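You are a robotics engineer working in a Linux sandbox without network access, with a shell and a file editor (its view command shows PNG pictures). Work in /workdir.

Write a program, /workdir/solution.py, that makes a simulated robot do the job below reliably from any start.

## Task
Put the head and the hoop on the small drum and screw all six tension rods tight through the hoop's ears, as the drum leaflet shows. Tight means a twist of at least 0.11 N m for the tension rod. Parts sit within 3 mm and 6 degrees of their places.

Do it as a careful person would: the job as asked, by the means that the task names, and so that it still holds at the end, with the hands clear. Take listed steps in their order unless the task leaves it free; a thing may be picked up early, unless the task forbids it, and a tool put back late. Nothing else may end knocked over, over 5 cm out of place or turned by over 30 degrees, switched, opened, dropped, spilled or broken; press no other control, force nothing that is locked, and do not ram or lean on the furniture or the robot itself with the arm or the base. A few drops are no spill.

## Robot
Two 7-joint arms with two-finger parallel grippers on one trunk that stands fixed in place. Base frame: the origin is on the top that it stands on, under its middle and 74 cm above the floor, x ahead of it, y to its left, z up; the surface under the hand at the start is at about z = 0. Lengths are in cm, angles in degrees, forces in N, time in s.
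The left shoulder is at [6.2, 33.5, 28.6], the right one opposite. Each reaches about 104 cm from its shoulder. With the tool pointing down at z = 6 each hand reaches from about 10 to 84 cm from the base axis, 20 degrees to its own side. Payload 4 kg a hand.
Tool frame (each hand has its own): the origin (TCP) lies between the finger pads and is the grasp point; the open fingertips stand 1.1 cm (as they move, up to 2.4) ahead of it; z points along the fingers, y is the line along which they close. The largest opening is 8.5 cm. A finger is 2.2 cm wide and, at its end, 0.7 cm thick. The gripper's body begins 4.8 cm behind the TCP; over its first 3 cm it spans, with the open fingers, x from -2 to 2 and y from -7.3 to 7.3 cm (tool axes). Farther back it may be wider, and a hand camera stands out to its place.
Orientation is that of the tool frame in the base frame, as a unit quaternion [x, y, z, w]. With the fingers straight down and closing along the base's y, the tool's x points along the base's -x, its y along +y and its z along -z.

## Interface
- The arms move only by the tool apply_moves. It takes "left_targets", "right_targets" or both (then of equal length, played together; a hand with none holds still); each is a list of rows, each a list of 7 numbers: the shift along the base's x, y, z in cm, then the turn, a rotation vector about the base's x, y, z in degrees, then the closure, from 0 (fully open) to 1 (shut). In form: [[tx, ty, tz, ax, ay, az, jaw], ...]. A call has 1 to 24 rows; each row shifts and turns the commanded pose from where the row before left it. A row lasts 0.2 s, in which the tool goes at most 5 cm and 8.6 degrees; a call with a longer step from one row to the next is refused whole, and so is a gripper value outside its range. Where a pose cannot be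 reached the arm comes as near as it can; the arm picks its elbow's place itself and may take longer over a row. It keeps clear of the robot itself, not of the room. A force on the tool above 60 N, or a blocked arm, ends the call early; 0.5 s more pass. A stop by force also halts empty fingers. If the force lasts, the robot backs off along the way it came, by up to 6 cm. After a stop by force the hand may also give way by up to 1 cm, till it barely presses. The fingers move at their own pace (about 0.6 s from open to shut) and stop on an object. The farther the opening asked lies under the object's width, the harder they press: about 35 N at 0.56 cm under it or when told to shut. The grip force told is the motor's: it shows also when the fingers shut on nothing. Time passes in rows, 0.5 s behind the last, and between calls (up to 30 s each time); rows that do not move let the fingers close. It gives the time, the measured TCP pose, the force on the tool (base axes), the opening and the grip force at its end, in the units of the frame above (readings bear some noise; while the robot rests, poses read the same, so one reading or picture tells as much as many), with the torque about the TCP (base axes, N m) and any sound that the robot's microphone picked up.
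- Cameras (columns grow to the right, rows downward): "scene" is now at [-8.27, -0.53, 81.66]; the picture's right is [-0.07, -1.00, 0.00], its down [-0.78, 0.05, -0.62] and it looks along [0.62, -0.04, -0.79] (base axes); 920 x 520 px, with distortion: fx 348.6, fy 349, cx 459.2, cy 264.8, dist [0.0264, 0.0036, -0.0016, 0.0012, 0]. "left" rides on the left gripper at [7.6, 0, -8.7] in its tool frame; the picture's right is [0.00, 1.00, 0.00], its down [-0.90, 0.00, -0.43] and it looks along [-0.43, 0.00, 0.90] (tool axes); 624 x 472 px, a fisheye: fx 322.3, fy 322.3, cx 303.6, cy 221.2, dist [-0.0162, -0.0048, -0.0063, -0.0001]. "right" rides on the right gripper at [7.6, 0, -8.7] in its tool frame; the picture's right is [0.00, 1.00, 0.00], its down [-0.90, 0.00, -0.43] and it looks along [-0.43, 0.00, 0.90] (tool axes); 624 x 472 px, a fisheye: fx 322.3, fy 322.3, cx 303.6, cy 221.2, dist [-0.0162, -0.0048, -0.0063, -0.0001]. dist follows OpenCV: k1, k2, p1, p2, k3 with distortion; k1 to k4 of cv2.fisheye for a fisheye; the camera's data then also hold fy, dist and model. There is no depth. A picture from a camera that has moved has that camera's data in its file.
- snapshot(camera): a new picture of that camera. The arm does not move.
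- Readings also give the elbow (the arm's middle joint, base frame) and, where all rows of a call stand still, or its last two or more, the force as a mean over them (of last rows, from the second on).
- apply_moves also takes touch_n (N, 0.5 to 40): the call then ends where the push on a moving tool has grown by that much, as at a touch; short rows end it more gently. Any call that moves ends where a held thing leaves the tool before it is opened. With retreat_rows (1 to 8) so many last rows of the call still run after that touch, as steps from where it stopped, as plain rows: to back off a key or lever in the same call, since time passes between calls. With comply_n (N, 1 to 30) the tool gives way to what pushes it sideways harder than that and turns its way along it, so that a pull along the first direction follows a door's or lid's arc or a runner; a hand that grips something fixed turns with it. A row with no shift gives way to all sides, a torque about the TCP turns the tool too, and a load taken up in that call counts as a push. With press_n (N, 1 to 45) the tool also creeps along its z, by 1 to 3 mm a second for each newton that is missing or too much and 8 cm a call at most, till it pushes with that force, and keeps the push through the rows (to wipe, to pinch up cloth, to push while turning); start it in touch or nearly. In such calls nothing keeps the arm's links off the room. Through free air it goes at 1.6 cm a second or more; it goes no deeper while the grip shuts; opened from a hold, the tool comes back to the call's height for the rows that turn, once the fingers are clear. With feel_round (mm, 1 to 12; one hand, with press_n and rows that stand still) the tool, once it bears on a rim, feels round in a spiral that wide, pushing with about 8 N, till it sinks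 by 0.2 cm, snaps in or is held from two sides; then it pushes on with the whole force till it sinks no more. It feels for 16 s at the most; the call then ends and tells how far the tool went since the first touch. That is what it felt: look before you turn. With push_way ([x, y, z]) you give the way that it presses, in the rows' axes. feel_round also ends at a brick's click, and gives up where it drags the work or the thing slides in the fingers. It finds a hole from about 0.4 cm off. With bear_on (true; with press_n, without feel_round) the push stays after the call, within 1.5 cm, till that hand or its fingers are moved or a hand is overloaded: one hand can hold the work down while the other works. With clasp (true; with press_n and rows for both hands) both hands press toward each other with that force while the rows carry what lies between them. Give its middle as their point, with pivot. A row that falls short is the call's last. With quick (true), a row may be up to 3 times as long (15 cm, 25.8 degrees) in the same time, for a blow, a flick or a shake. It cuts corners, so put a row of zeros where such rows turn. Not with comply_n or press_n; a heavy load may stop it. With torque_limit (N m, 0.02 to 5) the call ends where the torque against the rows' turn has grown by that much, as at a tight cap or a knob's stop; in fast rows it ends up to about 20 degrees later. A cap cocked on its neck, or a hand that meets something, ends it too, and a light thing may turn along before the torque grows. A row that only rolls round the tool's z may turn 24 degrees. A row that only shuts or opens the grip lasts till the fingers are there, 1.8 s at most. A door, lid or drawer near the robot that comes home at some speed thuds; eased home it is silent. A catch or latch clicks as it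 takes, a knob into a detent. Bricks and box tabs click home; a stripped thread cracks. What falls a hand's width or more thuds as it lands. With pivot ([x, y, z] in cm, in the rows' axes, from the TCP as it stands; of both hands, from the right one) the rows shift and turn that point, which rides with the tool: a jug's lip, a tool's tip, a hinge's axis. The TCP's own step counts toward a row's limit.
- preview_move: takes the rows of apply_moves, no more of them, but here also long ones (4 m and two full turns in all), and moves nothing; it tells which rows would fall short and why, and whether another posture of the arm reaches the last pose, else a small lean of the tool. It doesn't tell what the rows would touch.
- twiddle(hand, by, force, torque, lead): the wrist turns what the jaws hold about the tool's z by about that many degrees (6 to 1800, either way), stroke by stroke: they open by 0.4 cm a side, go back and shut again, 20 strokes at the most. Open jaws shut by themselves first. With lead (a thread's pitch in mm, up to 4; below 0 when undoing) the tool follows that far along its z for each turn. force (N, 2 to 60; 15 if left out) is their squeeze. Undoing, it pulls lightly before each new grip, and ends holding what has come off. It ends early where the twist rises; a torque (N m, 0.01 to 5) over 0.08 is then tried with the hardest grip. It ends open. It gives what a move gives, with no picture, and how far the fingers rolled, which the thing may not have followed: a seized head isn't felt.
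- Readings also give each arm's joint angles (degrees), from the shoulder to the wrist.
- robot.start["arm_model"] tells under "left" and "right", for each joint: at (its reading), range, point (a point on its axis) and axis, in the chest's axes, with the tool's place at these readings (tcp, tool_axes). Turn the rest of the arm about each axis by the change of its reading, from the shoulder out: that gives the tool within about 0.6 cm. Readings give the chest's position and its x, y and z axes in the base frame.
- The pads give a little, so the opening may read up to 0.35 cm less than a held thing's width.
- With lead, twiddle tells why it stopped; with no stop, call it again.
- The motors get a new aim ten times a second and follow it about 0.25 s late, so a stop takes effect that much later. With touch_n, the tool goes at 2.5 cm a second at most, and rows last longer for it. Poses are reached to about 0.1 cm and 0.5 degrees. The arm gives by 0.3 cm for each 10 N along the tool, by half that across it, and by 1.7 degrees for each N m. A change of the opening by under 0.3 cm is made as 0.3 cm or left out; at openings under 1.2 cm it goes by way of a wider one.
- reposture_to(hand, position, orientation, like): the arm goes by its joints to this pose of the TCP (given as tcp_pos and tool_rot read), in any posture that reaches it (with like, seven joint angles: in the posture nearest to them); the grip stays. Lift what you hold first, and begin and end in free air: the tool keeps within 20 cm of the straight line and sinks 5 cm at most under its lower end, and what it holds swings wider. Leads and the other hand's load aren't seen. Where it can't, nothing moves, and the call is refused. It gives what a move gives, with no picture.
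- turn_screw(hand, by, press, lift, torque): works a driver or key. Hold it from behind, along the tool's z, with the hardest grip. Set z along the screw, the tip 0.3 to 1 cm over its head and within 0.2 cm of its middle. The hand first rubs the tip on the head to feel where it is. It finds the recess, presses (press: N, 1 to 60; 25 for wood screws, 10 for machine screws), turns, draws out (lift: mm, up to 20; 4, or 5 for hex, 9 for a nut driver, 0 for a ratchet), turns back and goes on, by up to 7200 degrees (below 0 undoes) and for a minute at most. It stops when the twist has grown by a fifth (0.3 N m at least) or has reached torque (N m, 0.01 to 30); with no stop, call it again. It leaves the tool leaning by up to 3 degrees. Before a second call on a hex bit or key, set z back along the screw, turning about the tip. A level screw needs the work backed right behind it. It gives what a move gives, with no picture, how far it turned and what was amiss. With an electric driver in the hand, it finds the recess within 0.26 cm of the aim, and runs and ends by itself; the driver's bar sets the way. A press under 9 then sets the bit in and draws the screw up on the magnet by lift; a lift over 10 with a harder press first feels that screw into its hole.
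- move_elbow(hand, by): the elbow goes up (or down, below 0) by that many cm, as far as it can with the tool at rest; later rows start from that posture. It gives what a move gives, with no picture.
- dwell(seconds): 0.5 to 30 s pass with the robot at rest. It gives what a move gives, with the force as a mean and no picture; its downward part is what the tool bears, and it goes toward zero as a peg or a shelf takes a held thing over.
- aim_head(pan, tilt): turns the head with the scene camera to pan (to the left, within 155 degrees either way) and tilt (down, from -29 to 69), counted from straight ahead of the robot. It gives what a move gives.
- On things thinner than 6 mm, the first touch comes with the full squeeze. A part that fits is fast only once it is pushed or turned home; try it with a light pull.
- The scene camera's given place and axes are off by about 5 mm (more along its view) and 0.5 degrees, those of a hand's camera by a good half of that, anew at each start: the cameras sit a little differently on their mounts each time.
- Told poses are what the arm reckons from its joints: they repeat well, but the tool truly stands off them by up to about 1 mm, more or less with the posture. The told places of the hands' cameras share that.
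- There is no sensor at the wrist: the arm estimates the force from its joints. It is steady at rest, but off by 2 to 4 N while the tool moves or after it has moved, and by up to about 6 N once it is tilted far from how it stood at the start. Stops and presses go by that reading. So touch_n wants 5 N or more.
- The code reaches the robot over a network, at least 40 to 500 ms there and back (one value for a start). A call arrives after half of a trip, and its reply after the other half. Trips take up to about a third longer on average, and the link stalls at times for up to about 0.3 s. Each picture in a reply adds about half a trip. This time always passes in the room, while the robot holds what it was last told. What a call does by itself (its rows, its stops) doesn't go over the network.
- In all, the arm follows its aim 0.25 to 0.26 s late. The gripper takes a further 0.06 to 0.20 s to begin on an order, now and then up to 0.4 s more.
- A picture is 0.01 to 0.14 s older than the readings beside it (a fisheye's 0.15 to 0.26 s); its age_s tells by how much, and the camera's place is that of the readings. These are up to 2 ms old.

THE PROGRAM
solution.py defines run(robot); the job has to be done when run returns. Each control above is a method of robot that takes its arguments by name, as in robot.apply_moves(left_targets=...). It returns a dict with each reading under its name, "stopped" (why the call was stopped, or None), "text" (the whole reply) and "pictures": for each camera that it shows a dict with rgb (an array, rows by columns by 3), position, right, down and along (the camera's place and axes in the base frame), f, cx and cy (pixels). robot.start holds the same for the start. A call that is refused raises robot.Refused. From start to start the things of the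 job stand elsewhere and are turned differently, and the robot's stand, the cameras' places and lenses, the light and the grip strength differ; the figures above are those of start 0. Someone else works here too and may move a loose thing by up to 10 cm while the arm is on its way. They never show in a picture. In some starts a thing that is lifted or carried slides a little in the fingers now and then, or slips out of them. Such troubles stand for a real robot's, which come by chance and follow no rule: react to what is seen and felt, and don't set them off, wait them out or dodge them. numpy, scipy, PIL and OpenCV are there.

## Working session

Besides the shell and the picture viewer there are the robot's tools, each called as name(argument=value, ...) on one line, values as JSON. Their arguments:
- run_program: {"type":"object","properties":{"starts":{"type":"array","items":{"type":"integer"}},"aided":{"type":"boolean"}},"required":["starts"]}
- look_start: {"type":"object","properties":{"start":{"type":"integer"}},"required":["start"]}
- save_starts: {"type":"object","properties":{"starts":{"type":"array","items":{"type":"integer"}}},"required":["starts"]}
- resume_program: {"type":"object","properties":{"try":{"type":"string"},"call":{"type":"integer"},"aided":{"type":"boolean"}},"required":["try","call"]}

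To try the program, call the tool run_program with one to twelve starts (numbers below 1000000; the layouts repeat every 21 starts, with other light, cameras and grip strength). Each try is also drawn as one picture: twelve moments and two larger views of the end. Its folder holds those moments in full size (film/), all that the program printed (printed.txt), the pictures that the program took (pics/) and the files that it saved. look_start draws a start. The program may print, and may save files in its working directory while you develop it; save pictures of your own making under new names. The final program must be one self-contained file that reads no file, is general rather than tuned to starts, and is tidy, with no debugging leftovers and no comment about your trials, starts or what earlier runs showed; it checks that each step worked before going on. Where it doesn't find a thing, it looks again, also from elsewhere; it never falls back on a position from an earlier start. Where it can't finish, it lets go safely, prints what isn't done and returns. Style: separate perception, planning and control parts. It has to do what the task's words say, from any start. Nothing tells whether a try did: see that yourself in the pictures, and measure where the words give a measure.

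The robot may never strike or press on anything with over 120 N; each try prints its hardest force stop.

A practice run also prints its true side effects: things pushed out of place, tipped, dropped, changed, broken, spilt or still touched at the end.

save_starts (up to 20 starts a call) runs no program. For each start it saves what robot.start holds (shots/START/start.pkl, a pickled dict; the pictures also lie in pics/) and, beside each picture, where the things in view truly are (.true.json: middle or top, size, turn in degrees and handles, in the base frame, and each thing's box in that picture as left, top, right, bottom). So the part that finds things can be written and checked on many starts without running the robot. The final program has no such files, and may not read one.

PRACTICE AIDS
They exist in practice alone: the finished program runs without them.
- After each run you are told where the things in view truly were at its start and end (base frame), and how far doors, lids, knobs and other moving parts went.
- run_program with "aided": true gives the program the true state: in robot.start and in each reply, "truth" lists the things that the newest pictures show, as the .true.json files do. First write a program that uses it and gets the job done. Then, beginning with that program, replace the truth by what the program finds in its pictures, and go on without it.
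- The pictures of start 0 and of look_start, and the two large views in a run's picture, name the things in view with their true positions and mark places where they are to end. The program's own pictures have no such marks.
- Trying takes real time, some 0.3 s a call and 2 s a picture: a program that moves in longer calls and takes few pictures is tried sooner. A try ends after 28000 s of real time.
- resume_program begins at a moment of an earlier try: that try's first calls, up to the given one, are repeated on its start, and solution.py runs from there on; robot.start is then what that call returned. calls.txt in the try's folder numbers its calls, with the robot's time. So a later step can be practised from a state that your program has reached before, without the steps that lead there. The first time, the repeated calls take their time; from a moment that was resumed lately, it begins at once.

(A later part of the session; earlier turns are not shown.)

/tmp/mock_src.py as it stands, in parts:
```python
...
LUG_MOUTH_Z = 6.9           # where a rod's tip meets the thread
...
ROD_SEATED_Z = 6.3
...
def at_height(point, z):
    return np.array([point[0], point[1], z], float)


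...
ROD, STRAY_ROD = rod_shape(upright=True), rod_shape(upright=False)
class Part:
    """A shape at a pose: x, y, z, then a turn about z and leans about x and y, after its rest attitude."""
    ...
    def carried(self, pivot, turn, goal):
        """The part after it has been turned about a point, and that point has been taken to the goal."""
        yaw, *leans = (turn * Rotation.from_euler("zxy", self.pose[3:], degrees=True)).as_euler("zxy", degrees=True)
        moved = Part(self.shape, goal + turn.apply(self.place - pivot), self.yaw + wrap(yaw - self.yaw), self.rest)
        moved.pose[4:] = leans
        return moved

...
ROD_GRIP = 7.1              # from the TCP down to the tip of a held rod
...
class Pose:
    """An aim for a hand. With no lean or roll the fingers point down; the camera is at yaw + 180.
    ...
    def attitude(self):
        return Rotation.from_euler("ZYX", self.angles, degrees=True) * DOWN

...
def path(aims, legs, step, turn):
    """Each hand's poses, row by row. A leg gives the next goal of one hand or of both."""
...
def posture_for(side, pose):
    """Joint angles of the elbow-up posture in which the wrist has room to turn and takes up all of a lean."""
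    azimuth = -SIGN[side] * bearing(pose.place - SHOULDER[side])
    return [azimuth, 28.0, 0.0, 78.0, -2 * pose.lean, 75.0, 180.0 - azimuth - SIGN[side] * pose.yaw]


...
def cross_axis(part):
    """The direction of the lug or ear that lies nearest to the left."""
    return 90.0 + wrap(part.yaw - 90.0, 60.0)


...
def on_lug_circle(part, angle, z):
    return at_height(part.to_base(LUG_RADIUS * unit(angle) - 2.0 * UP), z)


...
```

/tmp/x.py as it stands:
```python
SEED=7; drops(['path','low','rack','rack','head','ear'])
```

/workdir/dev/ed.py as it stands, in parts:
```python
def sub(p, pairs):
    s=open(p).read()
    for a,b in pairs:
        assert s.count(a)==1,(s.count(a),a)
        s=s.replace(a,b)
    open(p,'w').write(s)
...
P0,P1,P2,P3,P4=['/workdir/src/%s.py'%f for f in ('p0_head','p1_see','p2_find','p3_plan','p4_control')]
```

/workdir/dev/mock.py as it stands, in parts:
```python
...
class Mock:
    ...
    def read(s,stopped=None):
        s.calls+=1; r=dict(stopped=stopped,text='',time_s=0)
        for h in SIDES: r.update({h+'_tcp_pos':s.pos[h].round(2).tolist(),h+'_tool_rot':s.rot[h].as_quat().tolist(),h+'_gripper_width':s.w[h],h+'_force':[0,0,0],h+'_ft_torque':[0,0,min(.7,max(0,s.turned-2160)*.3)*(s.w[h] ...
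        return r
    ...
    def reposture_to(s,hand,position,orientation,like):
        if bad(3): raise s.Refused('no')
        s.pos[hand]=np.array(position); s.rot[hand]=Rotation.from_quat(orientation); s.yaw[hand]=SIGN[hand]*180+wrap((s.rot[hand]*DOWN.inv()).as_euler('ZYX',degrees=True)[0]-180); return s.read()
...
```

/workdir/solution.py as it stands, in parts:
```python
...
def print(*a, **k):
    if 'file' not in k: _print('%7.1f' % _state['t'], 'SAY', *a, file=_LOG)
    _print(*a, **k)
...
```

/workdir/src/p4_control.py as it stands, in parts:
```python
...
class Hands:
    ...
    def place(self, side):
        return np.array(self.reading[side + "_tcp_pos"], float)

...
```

```bash
cd /workdir && sed -n 1,430p src/p4_control.py
```

```text
# ---------------------------------------------------------------- control: the arms

class Mishap(Exception):
    """A step has gone wrong and has to be tried anew."""


def expect(condition, trouble):
    if not condition:
        raise Mishap(trouble)


class Hands:
    """Takes the hands from pose to pose and reads their senses."""

    def __init__(self, robot):
        self.robot, self.reading = robot, robot.start
        self.mounts = {side: np.zeros(6) for side in SIDES}
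        self.aim, self.sent = {}, {}
        for side in SIDES:
            self._aim_where_it_is(side, Pose(np.zeros(3), 0.0))

    def place(self, side):
        return np.array(self.reading[side + "_tcp_pos"], float)

    def width(self, side):
        return self.reading[side + "_gripper_width"]

    def twist(self, side):
        return self.reading[side + "_ft_torque"][2]

    def _aim_where_it_is(self, side, near):
        self.sent[side] = self.place(side), Rotation.from_quat(self.reading[side + "_tool_rot"])
        self.aim[side] = near.moved_to(*self.sent[side])

    def _rows(self, side, poses, roll_only):
        """Rows for these poses and the pose that they add up to; each row makes up for the last one's rounding."""
        (place, attitude), rows = self.sent[side], []
        for pose in poses:
            shift = np.round(pose.place - place, 2)
            spin = np.round((pose.attitude * attitude.inv()).as_rotvec(degrees=True), 2)
            if roll_only:
                shift[:] = spin[:2] = 0
            rows.append([*shift.tolist(), *spin.tolist(), 1 - pose.opening / OPEN])
            place, attitude = place + shift, Rotation.from_rotvec(spin, degrees=True) * attitude
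        return rows, (place, attitude)

    def move(self, *legs, step=4.0, turn=8.0, **options):
        """Goes through the legs. Gives the reason why the move was stopped, or None."""
        poses = path(self.aim, legs, step, turn)
        for first in range(0, len(next(iter(poses.values()))), 24):
            batch = {side: way[first:first + 24] for side, way in poses.items()}
            plans = {side: self._rows(side, way, roll_only=turn > 8.6) for side, way in batch.items()}
            self.reading = self.robot.apply_moves(**{side + "_targets": plans[side][0] for side in plans}, **options)
            stopped = self.reading["stopped"]
            for side, way in batch.items():
                if not stopped:
                    self.aim[side], self.sent[side] = way[-1], plans[side][1]
                elif "on the row's line" in stopped:
                    self.aim[side] = nearest_on([self.aim[side], *way], self.place(side))
                    self.sent[side] = self.aim[side].place, self.aim[side].attitude
                else:
                    self._aim_where_it_is(side, way[len(way) // 2])
            if stopped:
                return stopped
        return None

    def go(self, *legs, **pace):
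        stopped = self.move(*legs, **pace)
        expect(not stopped, stopped)
        short = [side for side in legs[-1] if np.linalg.norm(self.aim[side].place - self.place(side)) > 1.0]
        for side in short:
            self._aim_where_it_is(side, self.aim[side])
        expect(not short, "a hand fell short of its aim")

    def travel(self, goals):
        self.go(*over_the_top(self.aim, goals))

    def feel(self, *legs, step=0.5, force=6.0):
        """Goes through the legs, but stops at a touch. Tells whether there was one."""
        stopped = self.move(*legs, step=step, touch_n=force)
        expect(not stopped or "as was asked" in stopped, stopped)
        return bool(stopped)

    def seek_hole(self, side):
        """Presses the held thing down lightly and feels round until it sinks."""
        self.reading = self.robot.apply_moves(**{side + "_targets": [[0, 0, 0, 0, 0, 0, 1]]}, press_n=8, feel_round=3)
        self._aim_where_it_is(side, self.aim[side])

    def set_opening(self, side, opening):
        self.go({side: self.aim[side].opened(opening)})

    def take_posture(self, side, pose):
        """Goes to a pose by the joints, to end with the elbow up. Tells whether the arm could."""
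        try:
            self.reading = self.robot.reposture_to(hand=side, position=pose.place.tolist(), like=posture_for(side, pose),
                                                   orientation=pose.attitude.as_quat().tolist())
        except self.robot.Refused:
            return False
        self._aim_where_it_is(side, pose)
        return True

    def trim(self, side):
        """A hand in free air shows where the arm is truly aiming; the next rows make up for half of the miss."""
        place, attitude = self.sent[side]
        miss = (Rotation.from_quat(self.reading[side + "_tool_rot"]) * attitude.inv()).as_rotvec()
        self.sent[side] = (place + self.place(side)) / 2, Rotation.from_rotvec(miss / 2) * attitude

    def look(self, side, loaded=False):
        """A picture taken at rest."""
        self.reading = self.robot.dwell(seconds=0.5)
        if not loaded:
            self.trim(side)
        picture = self.robot.snapshot(camera=side)["pictures"][side]
        return View(picture, side, self.place(side), self.mounts[side], self.width(side))


# ---------------------------------------------------------------- control: looking around

class Bench:
    """Where the parts of the drum were last seen, and the moves by which things are found."""

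    def __init__(self, hands):
        self.hands = hands
        self.shell = self.head = self.hoop = None
        self.filled = set()     # the lugs that have a rod in them
        self.racked = []        # the rods that stood in their racks at the last search for a fallen one

    def with_grip(self, side, pose):
        """A hand that is shut stays shut."""
        return pose if self.hands.aim[side].opening else pose.opened(0.0)

    def park(self, *sides):
        self.hands.travel({side: self.with_grip(side, park_pose(side, self.shell)) for side in sides})

    def approach(self, side, pose):
        """Takes one hand to a pose, after the other one has made way."""
        other = OTHER[side]
        aside = making_way(other, self.shell, [self.hands.aim[side], pose])
        if gap(self.hands.aim[other].place, aside.place) > 2.0:
            self.hands.travel({other: self.with_grip(other, aside)})
        self.hands.travel({side: pose})

    def overviews(self, first):
        """Pictures of the work top, from one place after the other."""
        sides = sorted(SIDES, key=lambda side: side != first)
        places = {side: ([park_pose(side, self.shell)] if self.shell else []) + survey_poses(side) for side in sides}
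        for poses in zip(*places.values()):
            self.hands.travel({side: self.with_grip(side, pose) for side, pose in zip(sides, poses)})
            yield from map(self.hands.look, sides)

    def find(self, name, finder, side):
        for view in self.overviews(side):
            found = finder(view)
            if found:
                return found
        raise Mishap(f"no {name} is to be seen")

    def fitted_rods(self):
        return [Part(ROD, on_lug_circle(self.hoop, angle, ROD_SEATED_Z), cross_axis(self.shell)) for angle in self.filled]

    def drum(self):
        """The head and the rods on the drum, which hide parts of the hoop and the shell."""
        return [self.head, *self.fitted_rods()]

    def look_down(self, side):
        self.approach(side, self.with_grip(side, look_pose(self.shell.place, SIGN[side] * 120, 22.0)))
        return self.hands.look(side)

    def note_drum(self, hoop):
        """The head and the shell have moved along with the hoop."""
        turn = Rotation.from_euler("z", wrap(hoop.yaw - self.hoop.yaw, 60.0), degrees=True)
        pivot, goal = at_height(self.hoop.place, 0), at_height(hoop.place, 0)
        self.shell, self.head, self.hoop = (part.carried(pivot, turn, goal) for part in (self.shell, self.head, self.hoop))

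    def find_drum(self, side):
        """Finds the drum with its hoop anew, and gives a view of it from above."""
        self.note_drum(self.find("drum", find_drum, side))
        view = self.look_down(side)
        hoop = follow(view, self.hoop, 0.8, 0.6, 5.0, 3.0, self.drum())
        expect(hoop.is_seen(), "the drum is not where it was seen")
        self.note_drum(hoop)
        expect(abs(hoop.place[2] - HOOP_SEATED_Z) < 0.4 and hoop.lean < 2.5, "the hoop has left its seat")
        return view

    def rod_in_lug(self, view, angle):
        """The rod that this view shows in that lug, if any."""
        tip = on_lug_circle(self.hoop, angle, (LUG_MOUTH_Z + ROD_SEATED_Z) / 2)
        if any(gap(view.on_level(spot, tip[2] + 5.6), tip) < 1.5 for spot in brass_spots(view)):
            return upright_rod(view, tip, 0.4, [self.hoop, self.head])
        return None

    def stray_near(self, place):
        """The rod, neither racked nor screwed in, that two close looks show near this place, if any."""
        side, views = nearer_side(place), []
        for pose in stereo_poses(side, place, self.shell):
            self.approach(side, pose)
            views.append(self.hands.look(side))
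        return find_stray_rod(views, place, self.racked + self.fitted_rods())

    def find_stray(self, side):
        """Looks all over the drum and the tray for a fallen rod. Gives it, if there is one to be seen."""
        views = [self.look_down(side), *self.overviews(side)]
        self.racked = surely_racked(views, self.shell)
        places = loose_brass([view.without(self.racked + self.fitted_rods()) for view in views], self.shell)
        return next(filter(None, map(self.stray_near, places[:8])), None)


# ---------------------------------------------------------------- control: the steps of the job

class Step:
    """A piece of the job that can be tried again after a mishap."""

    def __init__(self, bench):
        self.bench, self.hands = bench, bench.hands

    def rise(self):
        low = {side: aim.at(CLEAR_Z) for side, aim in self.hands.aim.items() if aim.place[2] < CLEAR_Z}
        if low:
            self.hands.go(low, step=2.0)

    def recover(self):
        """Brings the hands into a state from which the step can begin anew."""
        self.rise()

    def give_up(self):
        """Leaves nothing in the hands."""


class TakePosture(Step):
    name = "bringing the arms into their working posture"

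    def run(self):
        waiting = list(SIDES)
        for side, k in [(side, k) for k in (0, 1, 0, 2) for side in SIDES]:
            if side in waiting and self.hands.take_posture(side, survey_poses(side)[k]):
                waiting.remove(side)
        expect(not waiting, "an arm cannot get there")


class MeasureShell(Step):
    """Both cameras see the shell from three sides, which fixes its place and their own."""
    name = "finding the shell"

    def run(self):
        hands, bench = self.hands, self.bench
        for mount in hands.mounts.values():
            mount[:] = 0
        bench.shell = bench.find("shell", partial(find_ring, shape=SHELL, heights=[RIM_Z]), "left").at(RIM_Z)
        shells, fingers = [], []
        for side in SIDES:
            for yaw, height in ((270, 20.0), (170, 28.0), (70, 22.0)):
                bench.approach(side, look_pose(bench.shell.place, SIGN[side] * yaw, height))
                view = hands.look(side)
                shells.append((view, follow(view, bench.shell, 1.4, 1.2, 3.0, 0.5)))
                expect(shells[-1][1].is_seen(), "the shell is not where it was seen")
                fingers.append((view, find_fingers(view)))
        bench.shell, misfit = calibrate(shells, [(view, fit) for view, fit in fingers if fit.is_seen(0.35)])
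        expect(misfit < 3.0, "the pictures of the shell disagree")


class PutHeadOn(Step):
    """The head is too wide for one gripper, so both hands cradle it by its ring."""
    name = "putting the head on"
    LOOSE, NEAR, FIRM = 1.5, 0.3, -0.3
    CARRY_Z = 14.4

    def __init__(self, bench):
        super().__init__(bench)
        self.axis = None        # the direction from the right hand to the left
        self.top = None         # where the hands are to have the head's top
        self.home = None        # where they can let go of it

    def run(self):
        self.pick_up()
        self.set_on_shell()
        self.check()

    def cradle_at(self, top, slack):
        self.top = top
        return cradle(top, self.axis, slack)

    def measure(self, guess, trouble):
        """The head's top as both hands see it, and the left hand's view."""
        views = [self.hands.look(side, loaded=True) for side in SIDES]
        fits = [follow(view, Part(HEAD, guess), 1.0, 0.8, lean=4.0) for view in views]
        expect(all(fit.is_seen() for fit in fits) and gap(*(fit.place for fit in fits)) < 0.6, trouble)
        return np.mean([fit.place for fit in fits], axis=0), views[0]

    def pick_up(self):
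        hands = self.hands
        heights = [HEAD_STAND_Z, HEAD_SEATED_Z, FELT_Z + HEAD_HEIGHT]
        top = self.bench.find("head", partial(find_ring, shape=HEAD, heights=heights), "right").place
        self.axis = cross_axis(self.bench.shell)
        above = cradle(at_height(top, CLEAR_Z + 4.0), self.axis, self.LOOSE)
        self.bench.park(*SIDES)
        hands.take_posture("right", above["right"])     # keeps the outer elbow in, away from what stands in the room
        hands.travel(cradle(top + 7 * UP, self.axis, self.LOOSE))
        top, _ = self.measure(top, "the head is not where it was seen")
        expect(not hands.feel(self.cradle_at(top, self.LOOSE), force=10), "something is in the way beside the head")
        self.home = top
        hands.go(self.cradle_at(top, self.NEAR), step=0.6)
        hands.go(self.cradle_at(top, self.FIRM), step=0.15)
        hands.go(self.cradle_at(top + UP, self.FIRM), step=0.3)
        hands.go(self.cradle_at(at_height(top, self.CARRY_Z), self.FIRM), step=1.0)
        self.measure(self.top, "the head has not come up with the hands")

    def set_on_shell(self):
        hands, bench = self.hands, self.bench
        beside = at_height(bench.shell.place - 8 * unit(self.axis), self.CARRY_Z)
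        hands.go(self.cradle_at(beside, self.FIRM), step=1.2)
        top, view = self.measure(beside, "the head has left the hands")
        shell = follow(view, bench.shell, 1.0, turn=3.0, scene=[Part(HEAD, top)])
        expect(shell.is_seen(), "the shell is not where it was seen")
        if gap(shell.place, bench.shell.place) > 0.3:
            bench.shell = shell
        over = at_height(bench.shell.place, self.CARRY_Z)
        hands.go(self.cradle_at(over, self.FIRM), step=1.2)
        top, _ = self.measure(over, "the head has left the hands")
        seat = at_height(over, HEAD_SEATED_Z) + over - top
        hands.go(self.cradle_at(seat + 1.9 * UP, self.FIRM), step=0.8)
        self.home = seat
        hands.go(self.cradle_at(seat, self.FIRM), step=0.2)
        self.release()

    def release(self):
        apart = (self.LOOSE - self.FIRM) * unit(self.axis)
        self.hands.go({side: aim.shifted(SIGN[side] * apart) for side, aim in self.hands.aim.items()}, step=0.4)
        self.home = None
        self.rise()

    def check(self):
        bench = self.bench
        bench.park("right")
        self.hands.take_posture("right", park_pose("right", bench.shell))
        view = bench.look_down("left")
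        head = follow(view, Part(HEAD, at_height(bench.shell.place, HEAD_SEATED_Z)), 1.0, 1.0, lean=5.0)
        expect(head.is_seen(), "the head is not on the shell")
        shell = follow(view, bench.shell, 0.5, turn=2.0, scene=[head.at(HEAD_SEATED_Z)])
        if shell.is_seen() and gap(shell.place, bench.shell.place) > 0.15:
            bench.shell = shell
        expect(abs(head.place[2] - HEAD_SEATED_Z) < 0.3 and head.lean < 2.0
               and gap(head.place, bench.shell.place) < 0.3, "the head does not sit well")
        bench.head = head.at(HEAD_SEATED_Z)

    def recover(self):
        if self.home is not None:
            if gap(self.top, self.home) > 1.0:
                for place in (self.top, self.home):
                    self.hands.go(self.cradle_at(at_height(place, self.CARRY_Z), self.FIRM), step=1.2)
            self.hands.feel(self.cradle_at(self.home, self.FIRM), force=10)
            self.release()
        self.rise()


class PutHoopOn(Step):
    """One hand pinches the hoop's wall."""
    name = "putting the hoop on"
    CARRY_Z = 16.6

    def __init__(self, bench):
        super().__init__(bench)
        self.side = "left"
        self.home = None        # where the hand can let go of the hoop
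        self.held = None        # the hoop as it was last seen, and the hand's aim at that time

    def run(self):
        self.pick_up()
        self.set_on_head()
        self.check()

    def pick_up(self):
        hands, shell = self.hands, self.bench.shell
        heights = [FELT_Z + HOOP_HEIGHT, HOOP_SEATED_Z]
        hoop = self.bench.find("hoop", partial(find_ring, shape=HOOP, heights=heights), "left")
        side = self.side = "left" if hoop.place[1] > shell.place[1] - 5 else "right"
        self.bench.approach(side, look_pose(hoop.place, SIGN[side] * 90, 22.0))
        hoop = follow(hands.look(side), hoop, 1.0, 0.6, 4.0, 2.0)
        expect(hoop.is_seen(), "the hoop is not where it was seen")
        hands.travel({side: hoop_pinch(side, hoop, shell).shifted(4 * UP)})
        hoop = follow(hands.look(side), hoop, 0.4, 0.2, 2.0, 1.0)
        expect(hoop.is_seen(0.4), "the hoop is not where it was seen")
        pinch = hoop_pinch(side, hoop, shell)
        if gap(hoop.place, shell.place) < 2 * HEAD_RADIUS:
            pinch = pinch.shifted(0.55 * UP)
        expect(not hands.feel({side: pinch.shifted(3 * UP)}, {side: pinch}, force=10), "the fingers met something")
        self.home = pinch.opened(0.0)
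        self.held = hoop, self.home
        hands.go({side: self.home})
        expect(0.15 < hands.width(side) < 0.7, "the fingers have missed the hoop")
        if hoop.place[2] < LUG_TOP_Z and gap(hoop.place, shell.place) < 21.5:
            away = unit(bearing(hoop.place - shell.place)) * (21.5 - gap(hoop.place, shell.place))
            self.home = self.home.shifted(away)
            hands.go({side: self.home.shifted(0.3 * UP)}, step=0.8)
        hands.go({side: self.home.shifted((self.CARRY_Z - hoop.place[2]) * UP)}, step=1.5)

    def measure(self):
        """Sees how the hoop hangs in the fingers now. Gives the view."""
        view, aim, (hoop, then) = self.hands.look(self.side), self.hands.aim[self.side], self.held
        hoop = find_held_hoop(view, hoop.carried(then.place, aim.attitude * then.attitude.inv(), aim.place))
        expect(hoop.is_seen(0.4) and self.hands.width(self.side) > 0.15, "the hoop has slipped")
        self.held = hoop, aim
        return view

    def level_at(self, place):
        """The aim that holds the hoop level at this place, with its ears in line with the lugs."""
        hoop, aim = self.held
        aim = carrying(aim, hoop, Part(HOOP, place, hoop.yaw + wrap(self.bench.shell.yaw - hoop.yaw, 60.0)))
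        expect(np.hypot(aim.lean, aim.roll) < 22, "the hoop droops too much")
        return {self.side: aim}

    def set_on_head(self):
        hands, bench = self.hands, self.bench
        self.measure()
        hands.go(self.level_at(at_height(self.held[0].place, self.CARRY_Z)), step=1.5, turn=4.0)
        for height, step in ((self.CARRY_Z, 2.0), (HOOP_SEATED_Z + 1.5, 1.0)):
            hands.go(self.level_at(at_height(bench.head.place, height)), step=step, turn=4.0)
            view = self.measure()
            head = follow(view, bench.head, 0.6, scene=[self.held[0]])
            expect(head.is_seen(), "the head is not where it was seen")
            bench.head = head
        hands.go(self.level_at(at_height(bench.head.place, HOOP_SEATED_Z + 1.2)), step=0.5, turn=2.0)
        seated = self.level_at(at_height(bench.head.place, HOOP_SEATED_Z))[self.side]
        self.home = seated.at(max(seated.place[2], HEAD_SEATED_Z + fingertip(0) + 0.12))
        hands.feel({self.side: self.home}, step=0.25)
        self.release()

    def release(self):
        self.hands.set_opening(self.side, 3.0)
```

```bash
cd /workdir && sed -n 431,862p src/p4_control.py
```

```text
        self.home = None
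        self.rise()

    def check(self):
        bench = self.bench
        view = bench.look_down(self.side)
        hoop = follow(view, Part(HOOP, at_height(bench.head.place, HOOP_SEATED_Z), bench.shell.yaw), 0.8, 1.0, 4.0, 4.0)
        expect(hoop.is_seen(), "the hoop is not on the drum")
        head = follow(view, bench.head, 0.6, scene=[hoop])
        expect(abs(hoop.place[2] - HOOP_SEATED_Z) < 0.3 and hoop.lean < 2.0 and gap(hoop.place, head.place) < 0.3
               and abs(hoop.yaw - bench.shell.yaw) < 1.5, "the hoop does not sit well")
        bench.hoop, bench.head = hoop.at(HOOP_SEATED_Z), head

    def recover(self):
        if self.home is not None:
            self.hands.go({self.side: self.home.at(self.hands.aim[self.side].place[2])}, step=2.0)
            self.hands.feel({self.side: self.home})
            self.release()
        self.rise()


class RodStep(Step):
    """A step in which one hand takes a rod by its wing."""

    def __init__(self, bench, side):
        super().__init__(bench)
        self.side, self.begun = side, False

    def rise(self):
        """A leaning hand may not reach far up, so it is set upright on the way."""
        aim = self.hands.aim[self.side]
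        self.hands.go({self.side: aim.at(max(aim.place[2], CLEAR_Z)).upright()}, step=2.0)

    def pinch(self, pose):
        """Comes onto a wing and shuts the fingers."""
        hands, side = self.hands, self.side
        hands.go({side: pose.backed(3.0)}, step=2.0)
        expect(not hands.feel({side: pose}, force=10), "the fingers met something")
        self.shut()

    def shut(self):
        self.hands.set_opening(self.side, 0.0)
        expect(0.6 < self.hands.width(self.side) < 1.0, "the fingers have missed the wing")


class FetchStray(RodStep):
    """Takes a fallen rod by its wing. One that lies is picked up by the shank and handed to the other hand."""
    name = "picking up a fallen rod"
    LYING = 50.0                # a rod that leans more than this can't be taken from its end

    def __init__(self, bench, rod):
        super().__init__(bench, nearer_side(rod.place))
        self.rod, self.giver = rod, self.side
        self.home = None        # where the first hand can let go of the rod

    def run(self):
        if self.begun:
            self.look_again(self.rod.to_base(ROD_WAIST * UP))
            if self.rod.lean > self.LYING:
                self.move_aside()
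        self.begun = True
        if self.rod.lean > self.LYING:
            self.lift_across(SHANK_GRIP, 2.0)
            self.hand_over()
        else:
            self.draw_out()

    def look_again(self, place):
        rod = self.bench.stray_near(place)
        expect(rod, "the fallen rod is not where it was seen")
        self.rod = rod
        self.side = self.giver = nearer_side(rod.place)

    def come_near(self, poses):
        """Gives the first of these poses that has room enough, and takes the hand to just before it."""
        rooms = [min(room_for(pose, self.bench.shell, self.bench.racked), 0.5) for pose in poses]
        expect(max(rooms) > -1.5, "there is no room for a hand")
        pose = poses[np.argmax(rooms)]
        self.bench.approach(self.side, pose.backed(3.0).at(CLEAR_Z).upright())
        expect(not self.hands.feel({self.side: pose.backed(3.0)}, force=10), "the hand met something")
        return pose

    def draw_out(self):
        hands = self.hands
        side = self.side = self.giver = nearer_side(self.rod.to_base(25 * UP))
        self.pinch(self.come_near([rod_pinch(side, self.rod, 2.2, yaw).backed(0.6) for yaw in (200.0, 85.0)]))
        eased = easing(hands.aim[side], self.rod)
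        expect(not hands.feel({side: eased}, {side: eased.backed(4.0)}, force=10), "the rod does not come up")

    def lift_across(self, along, opening):
        hands, side = self.hands, self.side
        pose = self.come_near(cross_pinches(side, self.rod, along, opening))
        if hands.feel({side: pose.shifted(UP)}, {side: pose.shifted(-0.9 * UP)}, step=0.3, force=8):
            hands.go({side: hands.aim[side].shifted(0.1 * UP)})
        pinch = hands.aim[side].opened(0.0)
        hands.go({side: pinch})
        expect(0.15 < hands.width(side) < opening - 0.7, "the fingers have missed the rod")
        expect(not hands.feel({side: pinch.shifted(2 * UP)}, force=10), "the rod does not come up")
        self.home = pinch
        self.rise()

    def move_aside(self):
        """Takes a rod whose shank could not be had by the wing, and lays it where there is room."""
        self.lift_across(WING_MIDDLE, ROD_OPENING)
        place = free_felt(self.side, self.bench.shell)
        self.home = replace(self.home, place=place + fingertip(0) * UP, yaw=SIGN[self.side] * 270)
        self.recover()
        self.look_again(place + [0, SIGN[self.side] * (WING_MIDDLE - ROD_WAIST), 1.0])

    def hand_over(self):
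        hands, giver, taker = self.hands, self.giver, OTHER[self.giver]
        offer, rod = handover(giver, self.home, self.rod, self.bench.shell)
        hands.go({giver: offer.at(CLEAR_Z).upright()}, {giver: offer.at(CLEAR_Z)}, {giver: offer}, step=2.0, turn=6.0)
        expect(hands.width(giver) > 0.15, "the rod has slipped")
        self.side, poses, views = taker, offer_looks(taker, rod), []
        hands.go({taker: poses[0].backed(5.0)})
        for pose in poses:
            hands.go({taker: pose}, step=2.0)
            views.append(hands.look(taker))
        rod = find_offered_rod(views, rod, offer.attitude.apply([0, 1, 0]))
        expect(rod.is_seen(), "the rod is not where it should be")
        self.pinch(rod_pinch(taker, rod, ROD_OPENING, 200.0))
        hands.set_opening(giver, 2.5)
        self.home = None
        hands.go({giver: hands.aim[giver].backed(5.0)}, step=1.5)

    def recover(self):
        """Lays the rod down again."""
        hands, giver = self.hands, self.giver
        if self.side != giver:
            hands.set_opening(self.side, ROD_OPENING)
            hands.go({self.side: hands.aim[self.side].backed(5.0)}, step=1.5)
            self.side = giver
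        if self.home is not None:
            self.bench.approach(giver, self.home.at(CLEAR_Z).upright())
            hands.feel({giver: self.home}, force=10)
            self.home = None
        hands.set_opening(giver, ROD_OPENING)
        self.rise()


class FitRod(RodStep):
    """Takes a rod from the rack, sets it through an ear into the lug and screws it tight."""

    def __init__(self, bench, number):
        super().__init__(bench, SIDES[(number - 1) % 2])
        self.name = f"screwing in rod {number}"
        self.number = number
        self.angle = None       # the lug
        self.home = None        # where the held rod's tip can be set down
        self.grip = None        # the held rod's tip in the tool frame
        self.fumbles = 0        # mishaps since the rod was taken
        self.wing = None        # the grasp on the rod once it is in the lug
        self.turned = 0.0
        self.free = []          # readings of the twist and the opening while the rod runs free

    def run(self):
        rod = self.look_again() if self.begun else None
        self.begun = True
        if rod and self.angle is not None and rod.lean < 10 and gap(rod.place, self.ear()) < 0.8:
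            self.take_wing(rod)
        else:
            if rod:
                self.fetch(rod)
            elif self.grip is None:
                self.pick_up()
            self.set_in()
        self.bench.filled.add(self.angle)
        twist = self.screw_in()
        self.rise()
        print(f"Rod {self.number} is tight: it has borne {twist:.2f} N m.")

    def look_again(self):
        """Finds the drum anew. Gives the rod that has been left in this lug or has fallen, if any."""
        view = self.bench.find_drum(self.side)
        if self.grip is not None:
            return None
        rod = self.angle is not None and self.bench.rod_in_lug(view, self.angle)
        if rod and rod.is_seen(0.55):
            return rod
        self.bench.filled.discard(self.angle)
        return self.bench.find_stray(self.side)

    def note_rod(self, home, reach):
        """The hand has a rod now, which is to go into the next lug on its side."""
        self.home, self.grip, self.turned, self.fumbles = home, reach * UP, 0.0, 0
        self.angle = next_lug(self.side, self.bench.shell, self.bench.filled)

    def pick_up(self):
        hands, bench = self.hands, self.bench
        rods = bench.find("rod", partial(find_racked_rods, drum=bench.shell), self.side)
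        rod = min(rods, key=lambda rod: gap(rod.place, bench.shell.place + [0, SIGN[self.side] * 12, 0]))
        side = self.side = nearer_side(rod.place)
        bench.approach(side, look_pose(rod.place + ROD_LENGTH * UP, SIGN[side] * 180, 14.0, 15.0, 3.0))
        rod = upright_rod(hands.look(side), rod.place, 0.6, [RACK_TOP])
        expect(rod.is_seen(), "the rod is not where it was seen")
        self.pinch(rod_pinch(side, rod))
        self.note_rod(rod.place, hands.place(side)[2] - ROD_RACKED_Z)
        hands.go({side: hands.aim[side].shifted(4 * UP)}, step=1.0)

    def fetch(self, rod):
        step = FetchStray(self.bench, rod)
        expect(attempt(step, tries=2), "the fallen rod is not in the hand")
        self.side = step.side
        self.note_rod(free_felt(self.side, self.bench.shell), ROD_GRIP)

    def measure(self, view):
        """Sees how the rod hangs in the fingers now."""
        rod = find_held_rod(view, self.grip)
        expect(self.hands.width(self.side) > 0.5 and rod.is_seen(0.4), "the rod has slipped")
        grip = view.tool.inv().apply(rod.place - view.tcp)
        if np.linalg.norm(grip - self.grip) > 0.18:
            self.grip = grip
        return rod

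    def tip_at(self, point, **attitude):
        aim = replace(self.hands.aim[self.side], **attitude)
        return {self.side: replace(aim, place=point - aim.attitude.apply(self.grip))}

    def tip_height(self):
        return self.hands.place(self.side)[2] - self.grip[2]

    def see_drum(self, view, shift, turn, *scene):
        hoop = follow(view, self.bench.hoop, shift, turn=turn, scene=[*scene, *self.bench.drum()])
        expect(hoop.is_seen(0.4), "the drum is not where it was seen")
        self.bench.note_drum(hoop)

    def ear(self):
        return on_lug_circle(self.bench.hoop, self.angle, EAR_Z)

    def set_in(self):
        hands, bench, side = self.hands, self.bench, self.side
        bench.approach(side, lug_look_pose(side, bench.shell, self.angle))
        view = hands.look(side)
        rod = self.measure(view)
        self.see_drum(view, 1.0, 6.0, rod)
        shell = follow(view, Part(SHELL, at_height(bench.hoop.place, RIM_Z), bench.hoop.yaw), 0.2, turn=1.5,
                       scene=[rod, bench.hoop, *bench.drum()])
        if shell.found("lug", "bore") > 0.3:
            bench.shell = shell
        hands.go(self.tip_at(self.ear() + 3 * UP, yaw=insertion_yaw(side, bench.shell)), step=2.0)
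        hands.feel(self.tip_at(self.ear() + 0.8 * UP))
        view = hands.look(side)
        self.see_drum(view, 0.3, 1.0, self.measure(view))
        self.through_ear()
        self.into_lug()

    def through_ear(self):
        hands, side = self.hands, self.side
        for _ in range(3):
            hands.feel(self.tip_at(self.ear() + 0.4 * UP), self.tip_at(self.ear() - 0.8 * UP), step=0.3)
            if self.tip_height() < EAR_Z - 0.45:
                return
            view = hands.look(side, loaded=True)
            rod = follow(view, held_rod(view, [*self.grip[:2], view.tcp[2] - EAR_Z]), 0.3)
            expect(rod.is_seen(0.4), "the rod has slipped")
            self.grip = view.tool.inv().apply(rod.place - view.tcp)
            self.see_drum(view, 0.3, 1.0, rod)
            hands.go({side: hands.aim[side].shifted(0.6 * UP)})
        raise Mishap("the rod does not go through the ear")

    def into_lug(self):
        hands, side = self.hands, self.side
        mouth = on_lug_circle(self.bench.shell, self.angle, LUG_MOUTH_Z)
        for force in (6.0, 8.0):
            points = [point for point in (mouth + 0.8 * UP, mouth - 0.6 * UP) if point[2] < self.tip_height()]
            if self.tip_height() > LUG_MOUTH_Z + 0.15:
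                hands.feel(*map(self.tip_at, points), step=0.3, force=force)
        expect(hands.width(side) > 0.5, "the rod has slipped")
        expect(self.tip_height() < LUG_TOP_Z + 0.3, "the rod sticks in the ear")
        aim = hands.aim[side]
        self.wing = Pose(at_height(aim.place + aim.attitude.apply(self.grip), LUG_MOUTH_Z + ROD_GRIP), aim.yaw, opening=0.0)
        self.grip = None
        if gap(self.wing.place, aim.place) > 0.25:
            self.regrip(0.0)

    def take_wing(self, rod):
        """Takes hold again of a rod that stands in its lug."""
        rod = Part(ROD, at_height(self.ear(), LUG_MOUTH_Z), bearing(rod.axes()[:, 0]))
        pose = rod_pinch(self.side, rod, ROD_OPENING)
        self.bench.approach(self.side, pose.backed(3.0))
        self.pinch(pose)
        self.wing = pose.opened(0.0)
        self.turned = min(self.turned, THREAD_TURN)

    def regrip(self, back):
        """Takes a new grip in line with the rod, so many degrees back."""
        hands, side = self.hands, self.side
        centred = replace(self.wing, yaw=hands.aim[side].yaw, opening=ROD_OPENING)
        hands.set_opening(side, ROD_OPENING)
        hands.go({side: centred})
        hands.go({side: replace(centred, yaw=centred.yaw + back)}, turn=12.0)
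        hands.trim(side)
        self.shut()

    def turn(self, by, pace, **guard):
        """Turns the rod on by so much, or as far as the wrist goes. Tells whether a rising twist stopped it."""
        hands, side = self.hands, self.side
        if hands.aim[side].yaw - 1.0 < STROKE_END[side]:
            self.regrip(180.0)
        start = hands.aim[side].upright()
        if start.angles.tolist() != hands.aim[side].angles.tolist():
            hands.go({side: start})
        stopped = hands.move({side: replace(start, yaw=max(start.yaw - by, STROKE_END[side]))}, turn=pace, **guard)
        self.turned += start.yaw - hands.aim[side].yaw
        expect(not stopped or "torque grew" in stopped, stopped)
        return bool(stopped)

    def strain(self):
        return np.array([self.hands.twist(self.side), self.hands.width(self.side)])

    def is_seated(self):
        """The reading of the twist wanders, but a rod on its seat also pries the fingers apart with its wing."""
        twist, pried = self.strain() - np.median(self.free, axis=0)
        return twist > TIGHT_TWIST and twist + 5.5 * pried > 0.6

    def let_go(self):
        """Opens the fingers. Gives the twist of which that has relieved the wrist."""
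        loaded = self.hands.twist(self.side)
        self.hands.set_opening(self.side, ROD_OPENING)
        return loaded - self.hands.twist(self.side)

    def screw_in(self):
        """Fast strokes up to where the seat is due, then single degrees. Gives the twist that the rod has borne."""
        self.free.append(self.strain())
        while self.turned < 2 * THREAD_TURN:
            short = THREAD_TURN - self.turned
            if short > 14:
                if not self.turn(short - 12, 12.0, torque_limit=0.35):
                    self.free.append(self.strain())
                    continue
            elif short > 1:
                self.turn(short - 0.5, 1.5, torque_limit=0.4)
            elif short < -10:
                self.turn(20.0, 2.0, torque_limit=0.3)
            for _ in range(4):
                if self.is_seated():
                    twist = self.let_go()
                    if twist > TIGHT_TWIST + TWIST_WANDER:
                        return twist
                    self.shut()
                self.turn(1.0, 1.0)
        self.hands.seek_hole(self.side)
        raise Mishap("the rod does not come tight")

    def recover(self):
        hands, side = self.hands, self.side
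        if self.grip is not None:
            in_ear = gap(hands.place(side), self.ear()) < 1.0 and self.tip_height() < EAR_Z - 0.45
            if in_ear or hands.width(side) < 0.5:
                self.grip = None
        if self.grip is None:
            hands.set_opening(side, ROD_OPENING)
        self.rise()
        self.fumbles += 1
        if self.fumbles > 2:
            self.give_up()

    def give_up(self):
        """Sets a rod down that is still in the fingers, into its rack if it came from there."""
        hands, side = self.hands, self.side
        if self.grip is not None:
            hands.travel({side: Pose(at_height(self.home, 15.0), SIGN[side] * 180, opening=0.0)})
            hands.feel(self.tip_at(at_height(self.home, RACK_TOP_Z + 0.8)), self.tip_at(self.home))
            if self.tip_height() > RACK_TOP_Z - 0.5:
                hands.seek_hole(side)
            self.grip = None
            self.recover()


class Inspect(Step):
    """Sees that the hoop is on its seat and that each lug has its rod."""
    name = "checking the finished drum"

    def run(self):
        bench = self.bench
        unseen = set(bench.filled)
        for side in SIDES:
            view = bench.find_drum(side)
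            unseen = {angle for angle in unseen if not bench.rod_in_lug(view, angle)}
            if not unseen:
                return
        raise Mishap("not every rod is to be seen in its lug")


class Withdraw(Step):
    name = "taking the hands clear"

    def run(self):
        self.rise()
        self.hands.go({side: aim.opened(OPEN) for side, aim in self.hands.aim.items()})
        if self.bench.shell:
            self.bench.park(*SIDES)


def succeeds(step, action):
    try:
        action()
    except (Mishap, step.hands.robot.Refused) as trouble:
        print(f"Trouble while {step.name}: {trouble}")
        return False
    return True


def attempt(step, tries=8):
    """Runs a step until it has worked. Tells whether it has."""
    for _ in range(tries):
        if succeeds(step, step.run):
            return True
        for _ in range(3):
            if succeeds(step, step.recover):
                break
    succeeds(step, step.give_up)
    return False


def assemble(bench):
    """Does the job in the leaflet's order. Gives the names of the steps that are left undone."""
    steps = [kind(bench) for kind in (TakePosture, MeasureShell, PutHeadOn, PutHoopOn)]
    for k, step in enumerate(steps):
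        if not attempt(step):
            return [step.name for step in steps[k:]] + ["screwing in the six rods"]
    steps = [FitRod(bench, number) for number in range(1, 7)]
    return [step.name for step in (*steps, Inspect(bench)) if not attempt(step)]


def run(robot):
    bench = Bench(Hands(robot))
    undone = assemble(bench)
    if not attempt(Withdraw(bench)):
        undone.append(Withdraw.name)
    print("Not done: " + "; ".join(undone) if undone else "The drum is assembled.")
```

```bash
cd /workdir && cat dev/build.sh; cat dev/x_3.py; dev/build.sh; cat > dev/unused.py <<'E'
import ast,sys,re,collections
src=open('solution.py').read()
t=ast.parse(src)
words=collections.Counter(re.findall(r'[A-Za-z_][A-Za-z_0-9]*',src))
names=set()
for n in ast.walk(t):
    if isinstance(n,(ast.FunctionDef,ast.ClassDef)): names.add(n.name)
    if isinstance(n,ast.Name) and isinstance(n.ctx,ast.Store): names.add(n.id)
    if isinstance(n,ast.Attribute) and isinstance(n.ctx,ast.Store): names.add(n.attr)
    if isinstance(n,ast.arg): names.add(n.arg)
print('once:',[n for n in names if words[n]<2])
# unused locals/args per function
for f in ast.walk(t):
    if isinstance(f,ast.FunctionDef):
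        st={n.id for n in ast.walk(f) if isinstance(n,ast.Name) and isinstance(n.ctx,ast.Store)}|{a.arg for a in f.args.args}
        ld={n.id for n in ast.walk(f) if isinstance(n,ast.Name) and isinstance(n.ctx,ast.Load)}
        u=st-ld-{'_','self'}
        if u: print(f.name,u)
loads={n.attr for n in ast.walk(t) if isinstance(n,ast.Attribute) and isinstance(n.ctx,ast.Load)}
print('attrs never read:',{n.attr for n in ast.walk(t) if isinstance(n,ast.Attribute) and isinstance(n.ctx,ast.Store)}-loads)
print('long:',[(i+1,len(l)) for i,l in enumerate(src.split('\n')) if len(l)>120])
print(len(src.split('\n')))
E
python3 dev/unused.py
```

```text
#!/bin/sh
# usage: build.sh [extra files]   (none: the final file)
cd /workdir && cat src/p0_head.py src/p1_see.py src/p2_find.py src/p3_plan.py src/p4_control.py "$@" > solution.py && python3 -c "import ast;ast.parse(open('solution.py').read())" && wc -l solution.py


import random
def drops(kinds, rods=(1, 2, 3, 4, 5, 6), quick=True):
    set_in = FitRod.set_in
    def dropping(self):
        hands, bench, side = self.hands, self.bench, self.side
        if getattr(self, 'dropped', False) or self.number not in rods: return set_in(self)
        self.dropped = True
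        rng = random.Random(int(abs(hands.robot.start['right_tcp_pos'][0] * 1000)) + self.number + SEED)
        kind = rng.choice(kinds)
        look = lug_look_pose(side, bench.shell, self.angle)
        if kind in ('path', 'look'):
            bench.approach(side, hands.aim[side].at(CLEAR_Z).toward(look, rng.random() if kind == 'path' else 1))
        elif kind == 'low':
            bench.approach(side, hands.aim[side].at(CLEAR_Z).toward(look, rng.uniform(.3, .7)).at(CLEAR_Z if gap(hands.aim[side].toward(look, .7).place, bench.shell.place) < 15 else 12))
        elif kind == 'rack':
            hands.go({side: hands.aim[side].shifted(np.array([rng.uniform(-.4, .4), rng.uniform(-.4, .4), rng.uniform(0, 6)]))})
        elif kind == 'head':
            bench.approach(side, replace(look, roll=8, place=at_height(bench.shell.place + rng.uniform(1, 5) * unit(bench.shell.yaw + self.angle + rng.uniform(-20, 20)), CLEAR_Z)))
        elif kind == 'ear':
            bench.approach(side, look); hands.go(self.tip_at(self.ear() + rng.uniform(1, 3) * UP + rng.uniform(0, .5) * unit(rng.uniform(0, 360))))
        else:
            f = FitRod.into_lug; FitRod.into_lug = lambda s: None
            try: set_in(self)
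            finally: FitRod.into_lug = f
            d = unit(bench.shell.yaw + self.angle + rng.choice([90, -90, 130, -130, 60, -60]))
            aim = hands.aim[side]; turn = Rotation.from_rotvec(20 * np.cross(UP, d), degrees=True); p = self.ear() - 0.15 * UP
            hands.go({side: aim.moved_to(p + turn.apply(aim.place - p), turn * aim.attitude)}, step=0.5, turn=3.0)
        log('SAY DROP', kind, side, hands.place(side))
        hands.set_opening(side, 3.0); self.grip = None
        raise Mishap('dropped on purpose')
    FitRod.set_in = dropping
    def short(self):
        while self.turned < 200: self.turn(180, 12.0, torque_limit=0.35)
        self.let_go(); return 0.0
    if quick: FitRod.screw_in = short
    ho = FetchStray.hand_over; sh = RodStep.pinch
    def pinch(self, pose):
        if isinstance(self, FetchStray):
            self.hands.go({self.side: pose.backed(3.0)}, step=2.0)
            v = self.hands.look(self.side)
            for t in v.truth:
                if 'rod' in t['name'] and np.linalg.norm(np.subtract(t['centre'], pose.place)) < 7:
                    log('SAY WINGERR', pose.attitude.inv().apply(np.subtract(t['centre'], pose.place)) - 3.85 * UP, t['tilt'], pose.angles)
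        sh(self, pose)
    RodStep.pinch = pinch
1820 solution.py
once: []
attrs never read: set()
long: [(407, 121), (781, 122), (1055, 121), (1119, 122), (1133, 123), (1660, 124)]
1821
```

```bash
cd /workdir && awk 'length>120{print FILENAME": "FNR": "$0}' src/p*.py; cat dev/ed.py
```

```text
src/p1_see.py: 329:             here, there = (np.stack([np.interp((marks + d) % walk[-1], walk, c) for c in closed.T], 1) for d in (0, 0.7))
src/p3_plan.py: 62:         return int(np.ceil(max(np.linalg.norm(goal.place - self.place) / step, np.hypot(yaw + roll, lean) / turn) - 1e-6))
src/p4_control.py: 97:             self.reading = self.robot.reposture_to(hand=side, position=pose.place.tolist(), like=posture_for(side, pose),
src/p4_control.py: 161:         return [Part(ROD, on_lug_circle(self.hoop, angle, ROD_SEATED_Z), cross_axis(self.shell)) for angle in self.filled]
src/p4_control.py: 175:         self.shell, self.head, self.hoop = (part.carried(pivot, turn, goal) for part in (self.shell, self.head, self.hoop))
src/p4_control.py: 702:         self.wing = Pose(at_height(aim.place + aim.attitude.apply(self.grip), LUG_MOUTH_Z + ROD_GRIP), aim.yaw, opening=0.0)
def sub(p, pairs):
    s=open(p).read()
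    for a,b in pairs:
        assert s.count(a)==1,(s.count(a),a)
        s=s.replace(a,b)
    open(p,'w').write(s)
def between(p,a,b):
    s=open(p).read(); i=s.index(a); return s[i:s.index(b,i)]
P0,P1,P2,P3,P4=['/workdir/src/%s.py'%f for f in ('p0_head','p1_see','p2_find','p3_plan','p4_control')]
```

```bash
cd /workdir && cat > /tmp/e.py <<'E'
import sys; sys.path.insert(0,'dev')
from ed import *
sub(P1,[("""            here, there = (np.stack([np.interp((marks + d) % walk[-1], walk, c) for c in closed.T], 1) for d in (0, 0.7))
""","""            here, there = (np.stack([np.interp((marks + ahead) % walk[-1], walk, column) for column in closed.T], 1)
                           for ahead in (0, 0.7))
""")])
sub(P3,[("""        return int(np.ceil(max(np.linalg.norm(goal.place - self.place) / step, np.hypot(yaw + roll, lean) / turn) - 1e-6))
""","""        rows = max(np.linalg.norm(goal.place - self.place) / step, np.hypot(yaw + roll, lean) / turn)
        return int(np.ceil(rows - 1e-6))
""")])
sub(P4,[("""            self.reading = self.robot.reposture_to(hand=side, position=pose.place.tolist(), like=posture_for(side, pose),
                                                   orientation=pose.attitude.as_quat().tolist())
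""","""            self.reading = self.robot.reposture_to(hand=side, position=pose.place.tolist(),
                                                   orientation=pose.attitude.as_quat().tolist(),
                                                   like=posture_for(side, pose))
"""),
("""        return [Part(ROD, on_lug_circle(self.hoop, angle, ROD_SEATED_Z), cross_axis(self.shell)) for angle in self.filled]
""","""        return [Part(ROD, on_lug_circle(self.hoop, angle, ROD_SEATED_Z), cross_axis(self.shell))
                for angle in self.filled]
"""),
("""        self.shell, self.head, self.hoop = (part.carried(pivot, turn, goal) for part in (self.shell, self.head, self.hoop))
""","""        self.shell, self.head, self.hoop = (part.carried(pivot, turn, goal)
                                            for part in (self.shell, self.head, self.hoop))
"""),
("""        self.wing = Pose(at_height(aim.place + aim.attitude.apply(self.grip), LUG_MOUTH_Z + ROD_GRIP), aim.yaw, opening=0.0)
""","""        tip = aim.place + aim.attitude.apply(self.grip)
        self.wing = Pose(at_height(tip, LUG_MOUTH_Z + ROD_GRIP), aim.yaw, opening=0.0)
""")])
E
python3 /tmp/e.py; printf "SEED=11\ndrops(['path','low','head','ear','rack'], rods=(2,3,6), quick=False)\n" > /tmp/x.py; dev/build.sh dev/wrap.py dev/x_3.py /tmp/x.py; cat dev/wrap.py | head -80
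```

```text
1964 solution.py


# ================================================================ development only
import pickle as _pk, sys as _sys, time as _time, json as _json
_LOG = open('log.txt', 'a', buffering=1)
np.set_printoptions(precision=2, suppress=True, linewidth=250)
def log(*a): print(*a, file=_LOG)
_state = dict(n=0, truth=[], t=0)
def _where():
    f, names = _sys._getframe(2), []
    while f:
        n = f.f_code.co_name
        if 'self' in f.f_locals and isinstance(f.f_locals['self'], (Step, Bench)): names.append(n if n != 'run' else type(f.f_locals['self']).__name__)
        f = f.f_back
    return '.'.join(names[::-1])
class _Robot:
    def __init__(s, robot): s._r = robot; s.start = robot.start; s.Refused = robot.Refused; s.known = set(robot.start) | {'truth', 'pictures'}
    def __getattr__(s, name):
        def call(**k):
            try: r = getattr(s._r, name)(**k)
            except s.Refused as e: log('REFUSED', name, _where(), e); raise
            if 'time_s' in r: _state['t'] = r['time_s']
            if name == 'snapshot': _state['truth'] = r.get('truth') or []; _state['pic'] = r['pictures'][k['camera']]
            elif name != 'dwell':
                hs = [h for h in SIDES if h + '_targets' in k or k.get('hand') == h]
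                o = {a: b for a, b in k.items() if not a.endswith('_targets') and a not in ('position', 'orientation', 'like', 'hand')}
                for h in hs:
                    y, l, ro = (Rotation.from_quat(r[h + '_tool_rot']) * DOWN.inv()).as_euler('ZYX', degrees=True)
                    log('%7.1f' % r['time_s'], _where(), h, len(k.get(h + '_targets', ())), o or '', 'P', r[h + '_tcp_pos'], 'A %.1f %.1f %.1f' % (y, l, ro), 'F', r[h + '_force'], 'T', r[h + '_ft_torque'], 'w', r[h + '_gripper_width'], 'J7', r[h + '_joint angles'][6], 'E', np.round(r[h + '_elbow']).tolist())
                if r['stopped']: log('    STOP', r['stopped'])
                extra = [l for l in r['text'].split('\n') if l.strip() and l.split(':')[0] not in s.known and 'stopped' not in l and 'allow a turn' not in l and 'mean force' not in l]
                if extra: log('    TEXT', str(extra)[:400])
            return r
        return call
_look = Hands.look
def _look2(self, side, **k):
    v = _look(self, side, **k); _state['n'] += 1; v.truth = _state['truth']; v.number = _state['n']; tag = _where()
    _pk.dump(dict(picture=_state['pic'], side=side, tcp=v.tcp, mount=v.mount.copy(), opening=self.width(side), truth=v.truth, tag=tag), open('%03d_%s_%s.pkl' % (v.number, tag, side), 'wb'))
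    log('%7.1f' % _state['t'], 'LOOK', v.number, tag, side, v.tcp)
    return v
Hands.look = _look2
_NAMES = {id(SHELL): 'shell', id(HEAD): 'head', id(HOOP): 'hoop', id(ROD): 'rod', id(STRAY_ROD): 'rod', id(FINGERS): 'fingers'}
def _err(view, p):
    n = _NAMES[id(p.shape)]; ts = [t for t in getattr(view, 'truth', []) if n in t['name']]
    if not ts: return ''
    c = p.to_base(np.array([0, 0, dict(shell=-4.25, head=-0.7, hoop=-1.05, rod=3.25)[n]]))
    t = min(ts, key=lambda t: np.linalg.norm(c - t['centre']))
    return 'ERR %s yaw %.1f tilt %s' % (c - t['centre'], 0 if n == 'head' else wrap(p.yaw - t['yaw'], 180 if n == 'rod' else 60), t.get('tilt'))
def _logfit(view, p, what):
    if p is None: log('    FIT', what, None); return
    log('    FIT', what, getattr(view, 'number', 0), _NAMES[id(p.shape)], p.pose, ' '.join('%s %d/%d' % (k, v[1], v[0]) for k, v in sorted(p.match.items())), _err(view, p))
_depth = [0]
def _spy(name):
    f = globals()[name]
    def g(view, *a, **k):
        _depth[0] += 1; t = _time.process_time()
        try: r = f(view, *a, **k)
        finally: _depth[0] -= 1
        if not _depth[0]:
            for p in (r if isinstance(r, list) else [r]): _logfit(view, p, name + ' %.1fs' % (_time.process_time() - t))
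        return r
    globals()[name] = g
for _n in ('follow', 'find_ring', 'find_drum', 'upright_rod', 'find_racked_rods', 'find_held_rod', 'find_held_hoop', 'find_fingers'): _spy(_n)
_fs = find_stray_rod
def find_stray_rod(views, target, known):
    r = _fs(views, target, known); log('    TARGET', target, r and ('lean %.0f' % r.lean, 'heading %.0f' % bearing(r.axes()[:, 2]))); _logfit(views[1], r, 'stray'); return r
_fo = find_offered_rod
def find_offered_rod(views, g, p):
    r = _fo(views, g, p); log('    SAY OFFER moved', r.to_base(6 * UP) - g.to_base(6 * UP), r.pose[3:], 'found %.2f' % r.found()); _logfit(views[1], r, 'offered'); return r
_lb = loose_brass
def loose_brass(views, drum):
    r = _lb(views, drum); log('    LOOSE', np.round(r, 1).tolist()); return r
_cal = calibrate
def calibrate(s, f):
    r = _cal(s, f); log('    CAL', r[0].pose, 'misfit %.2f' % r[1], len(f), {v.side: v.mount for v, _ in s}, _err(s[0][0], r[0])); return r
_print = print
def print(*a, **k):
    if 'file' not in k: _print('%7.1f' % _state['t'], 'SAY', *a, file=_LOG)
    _print(*a, **k)
_run = run
```

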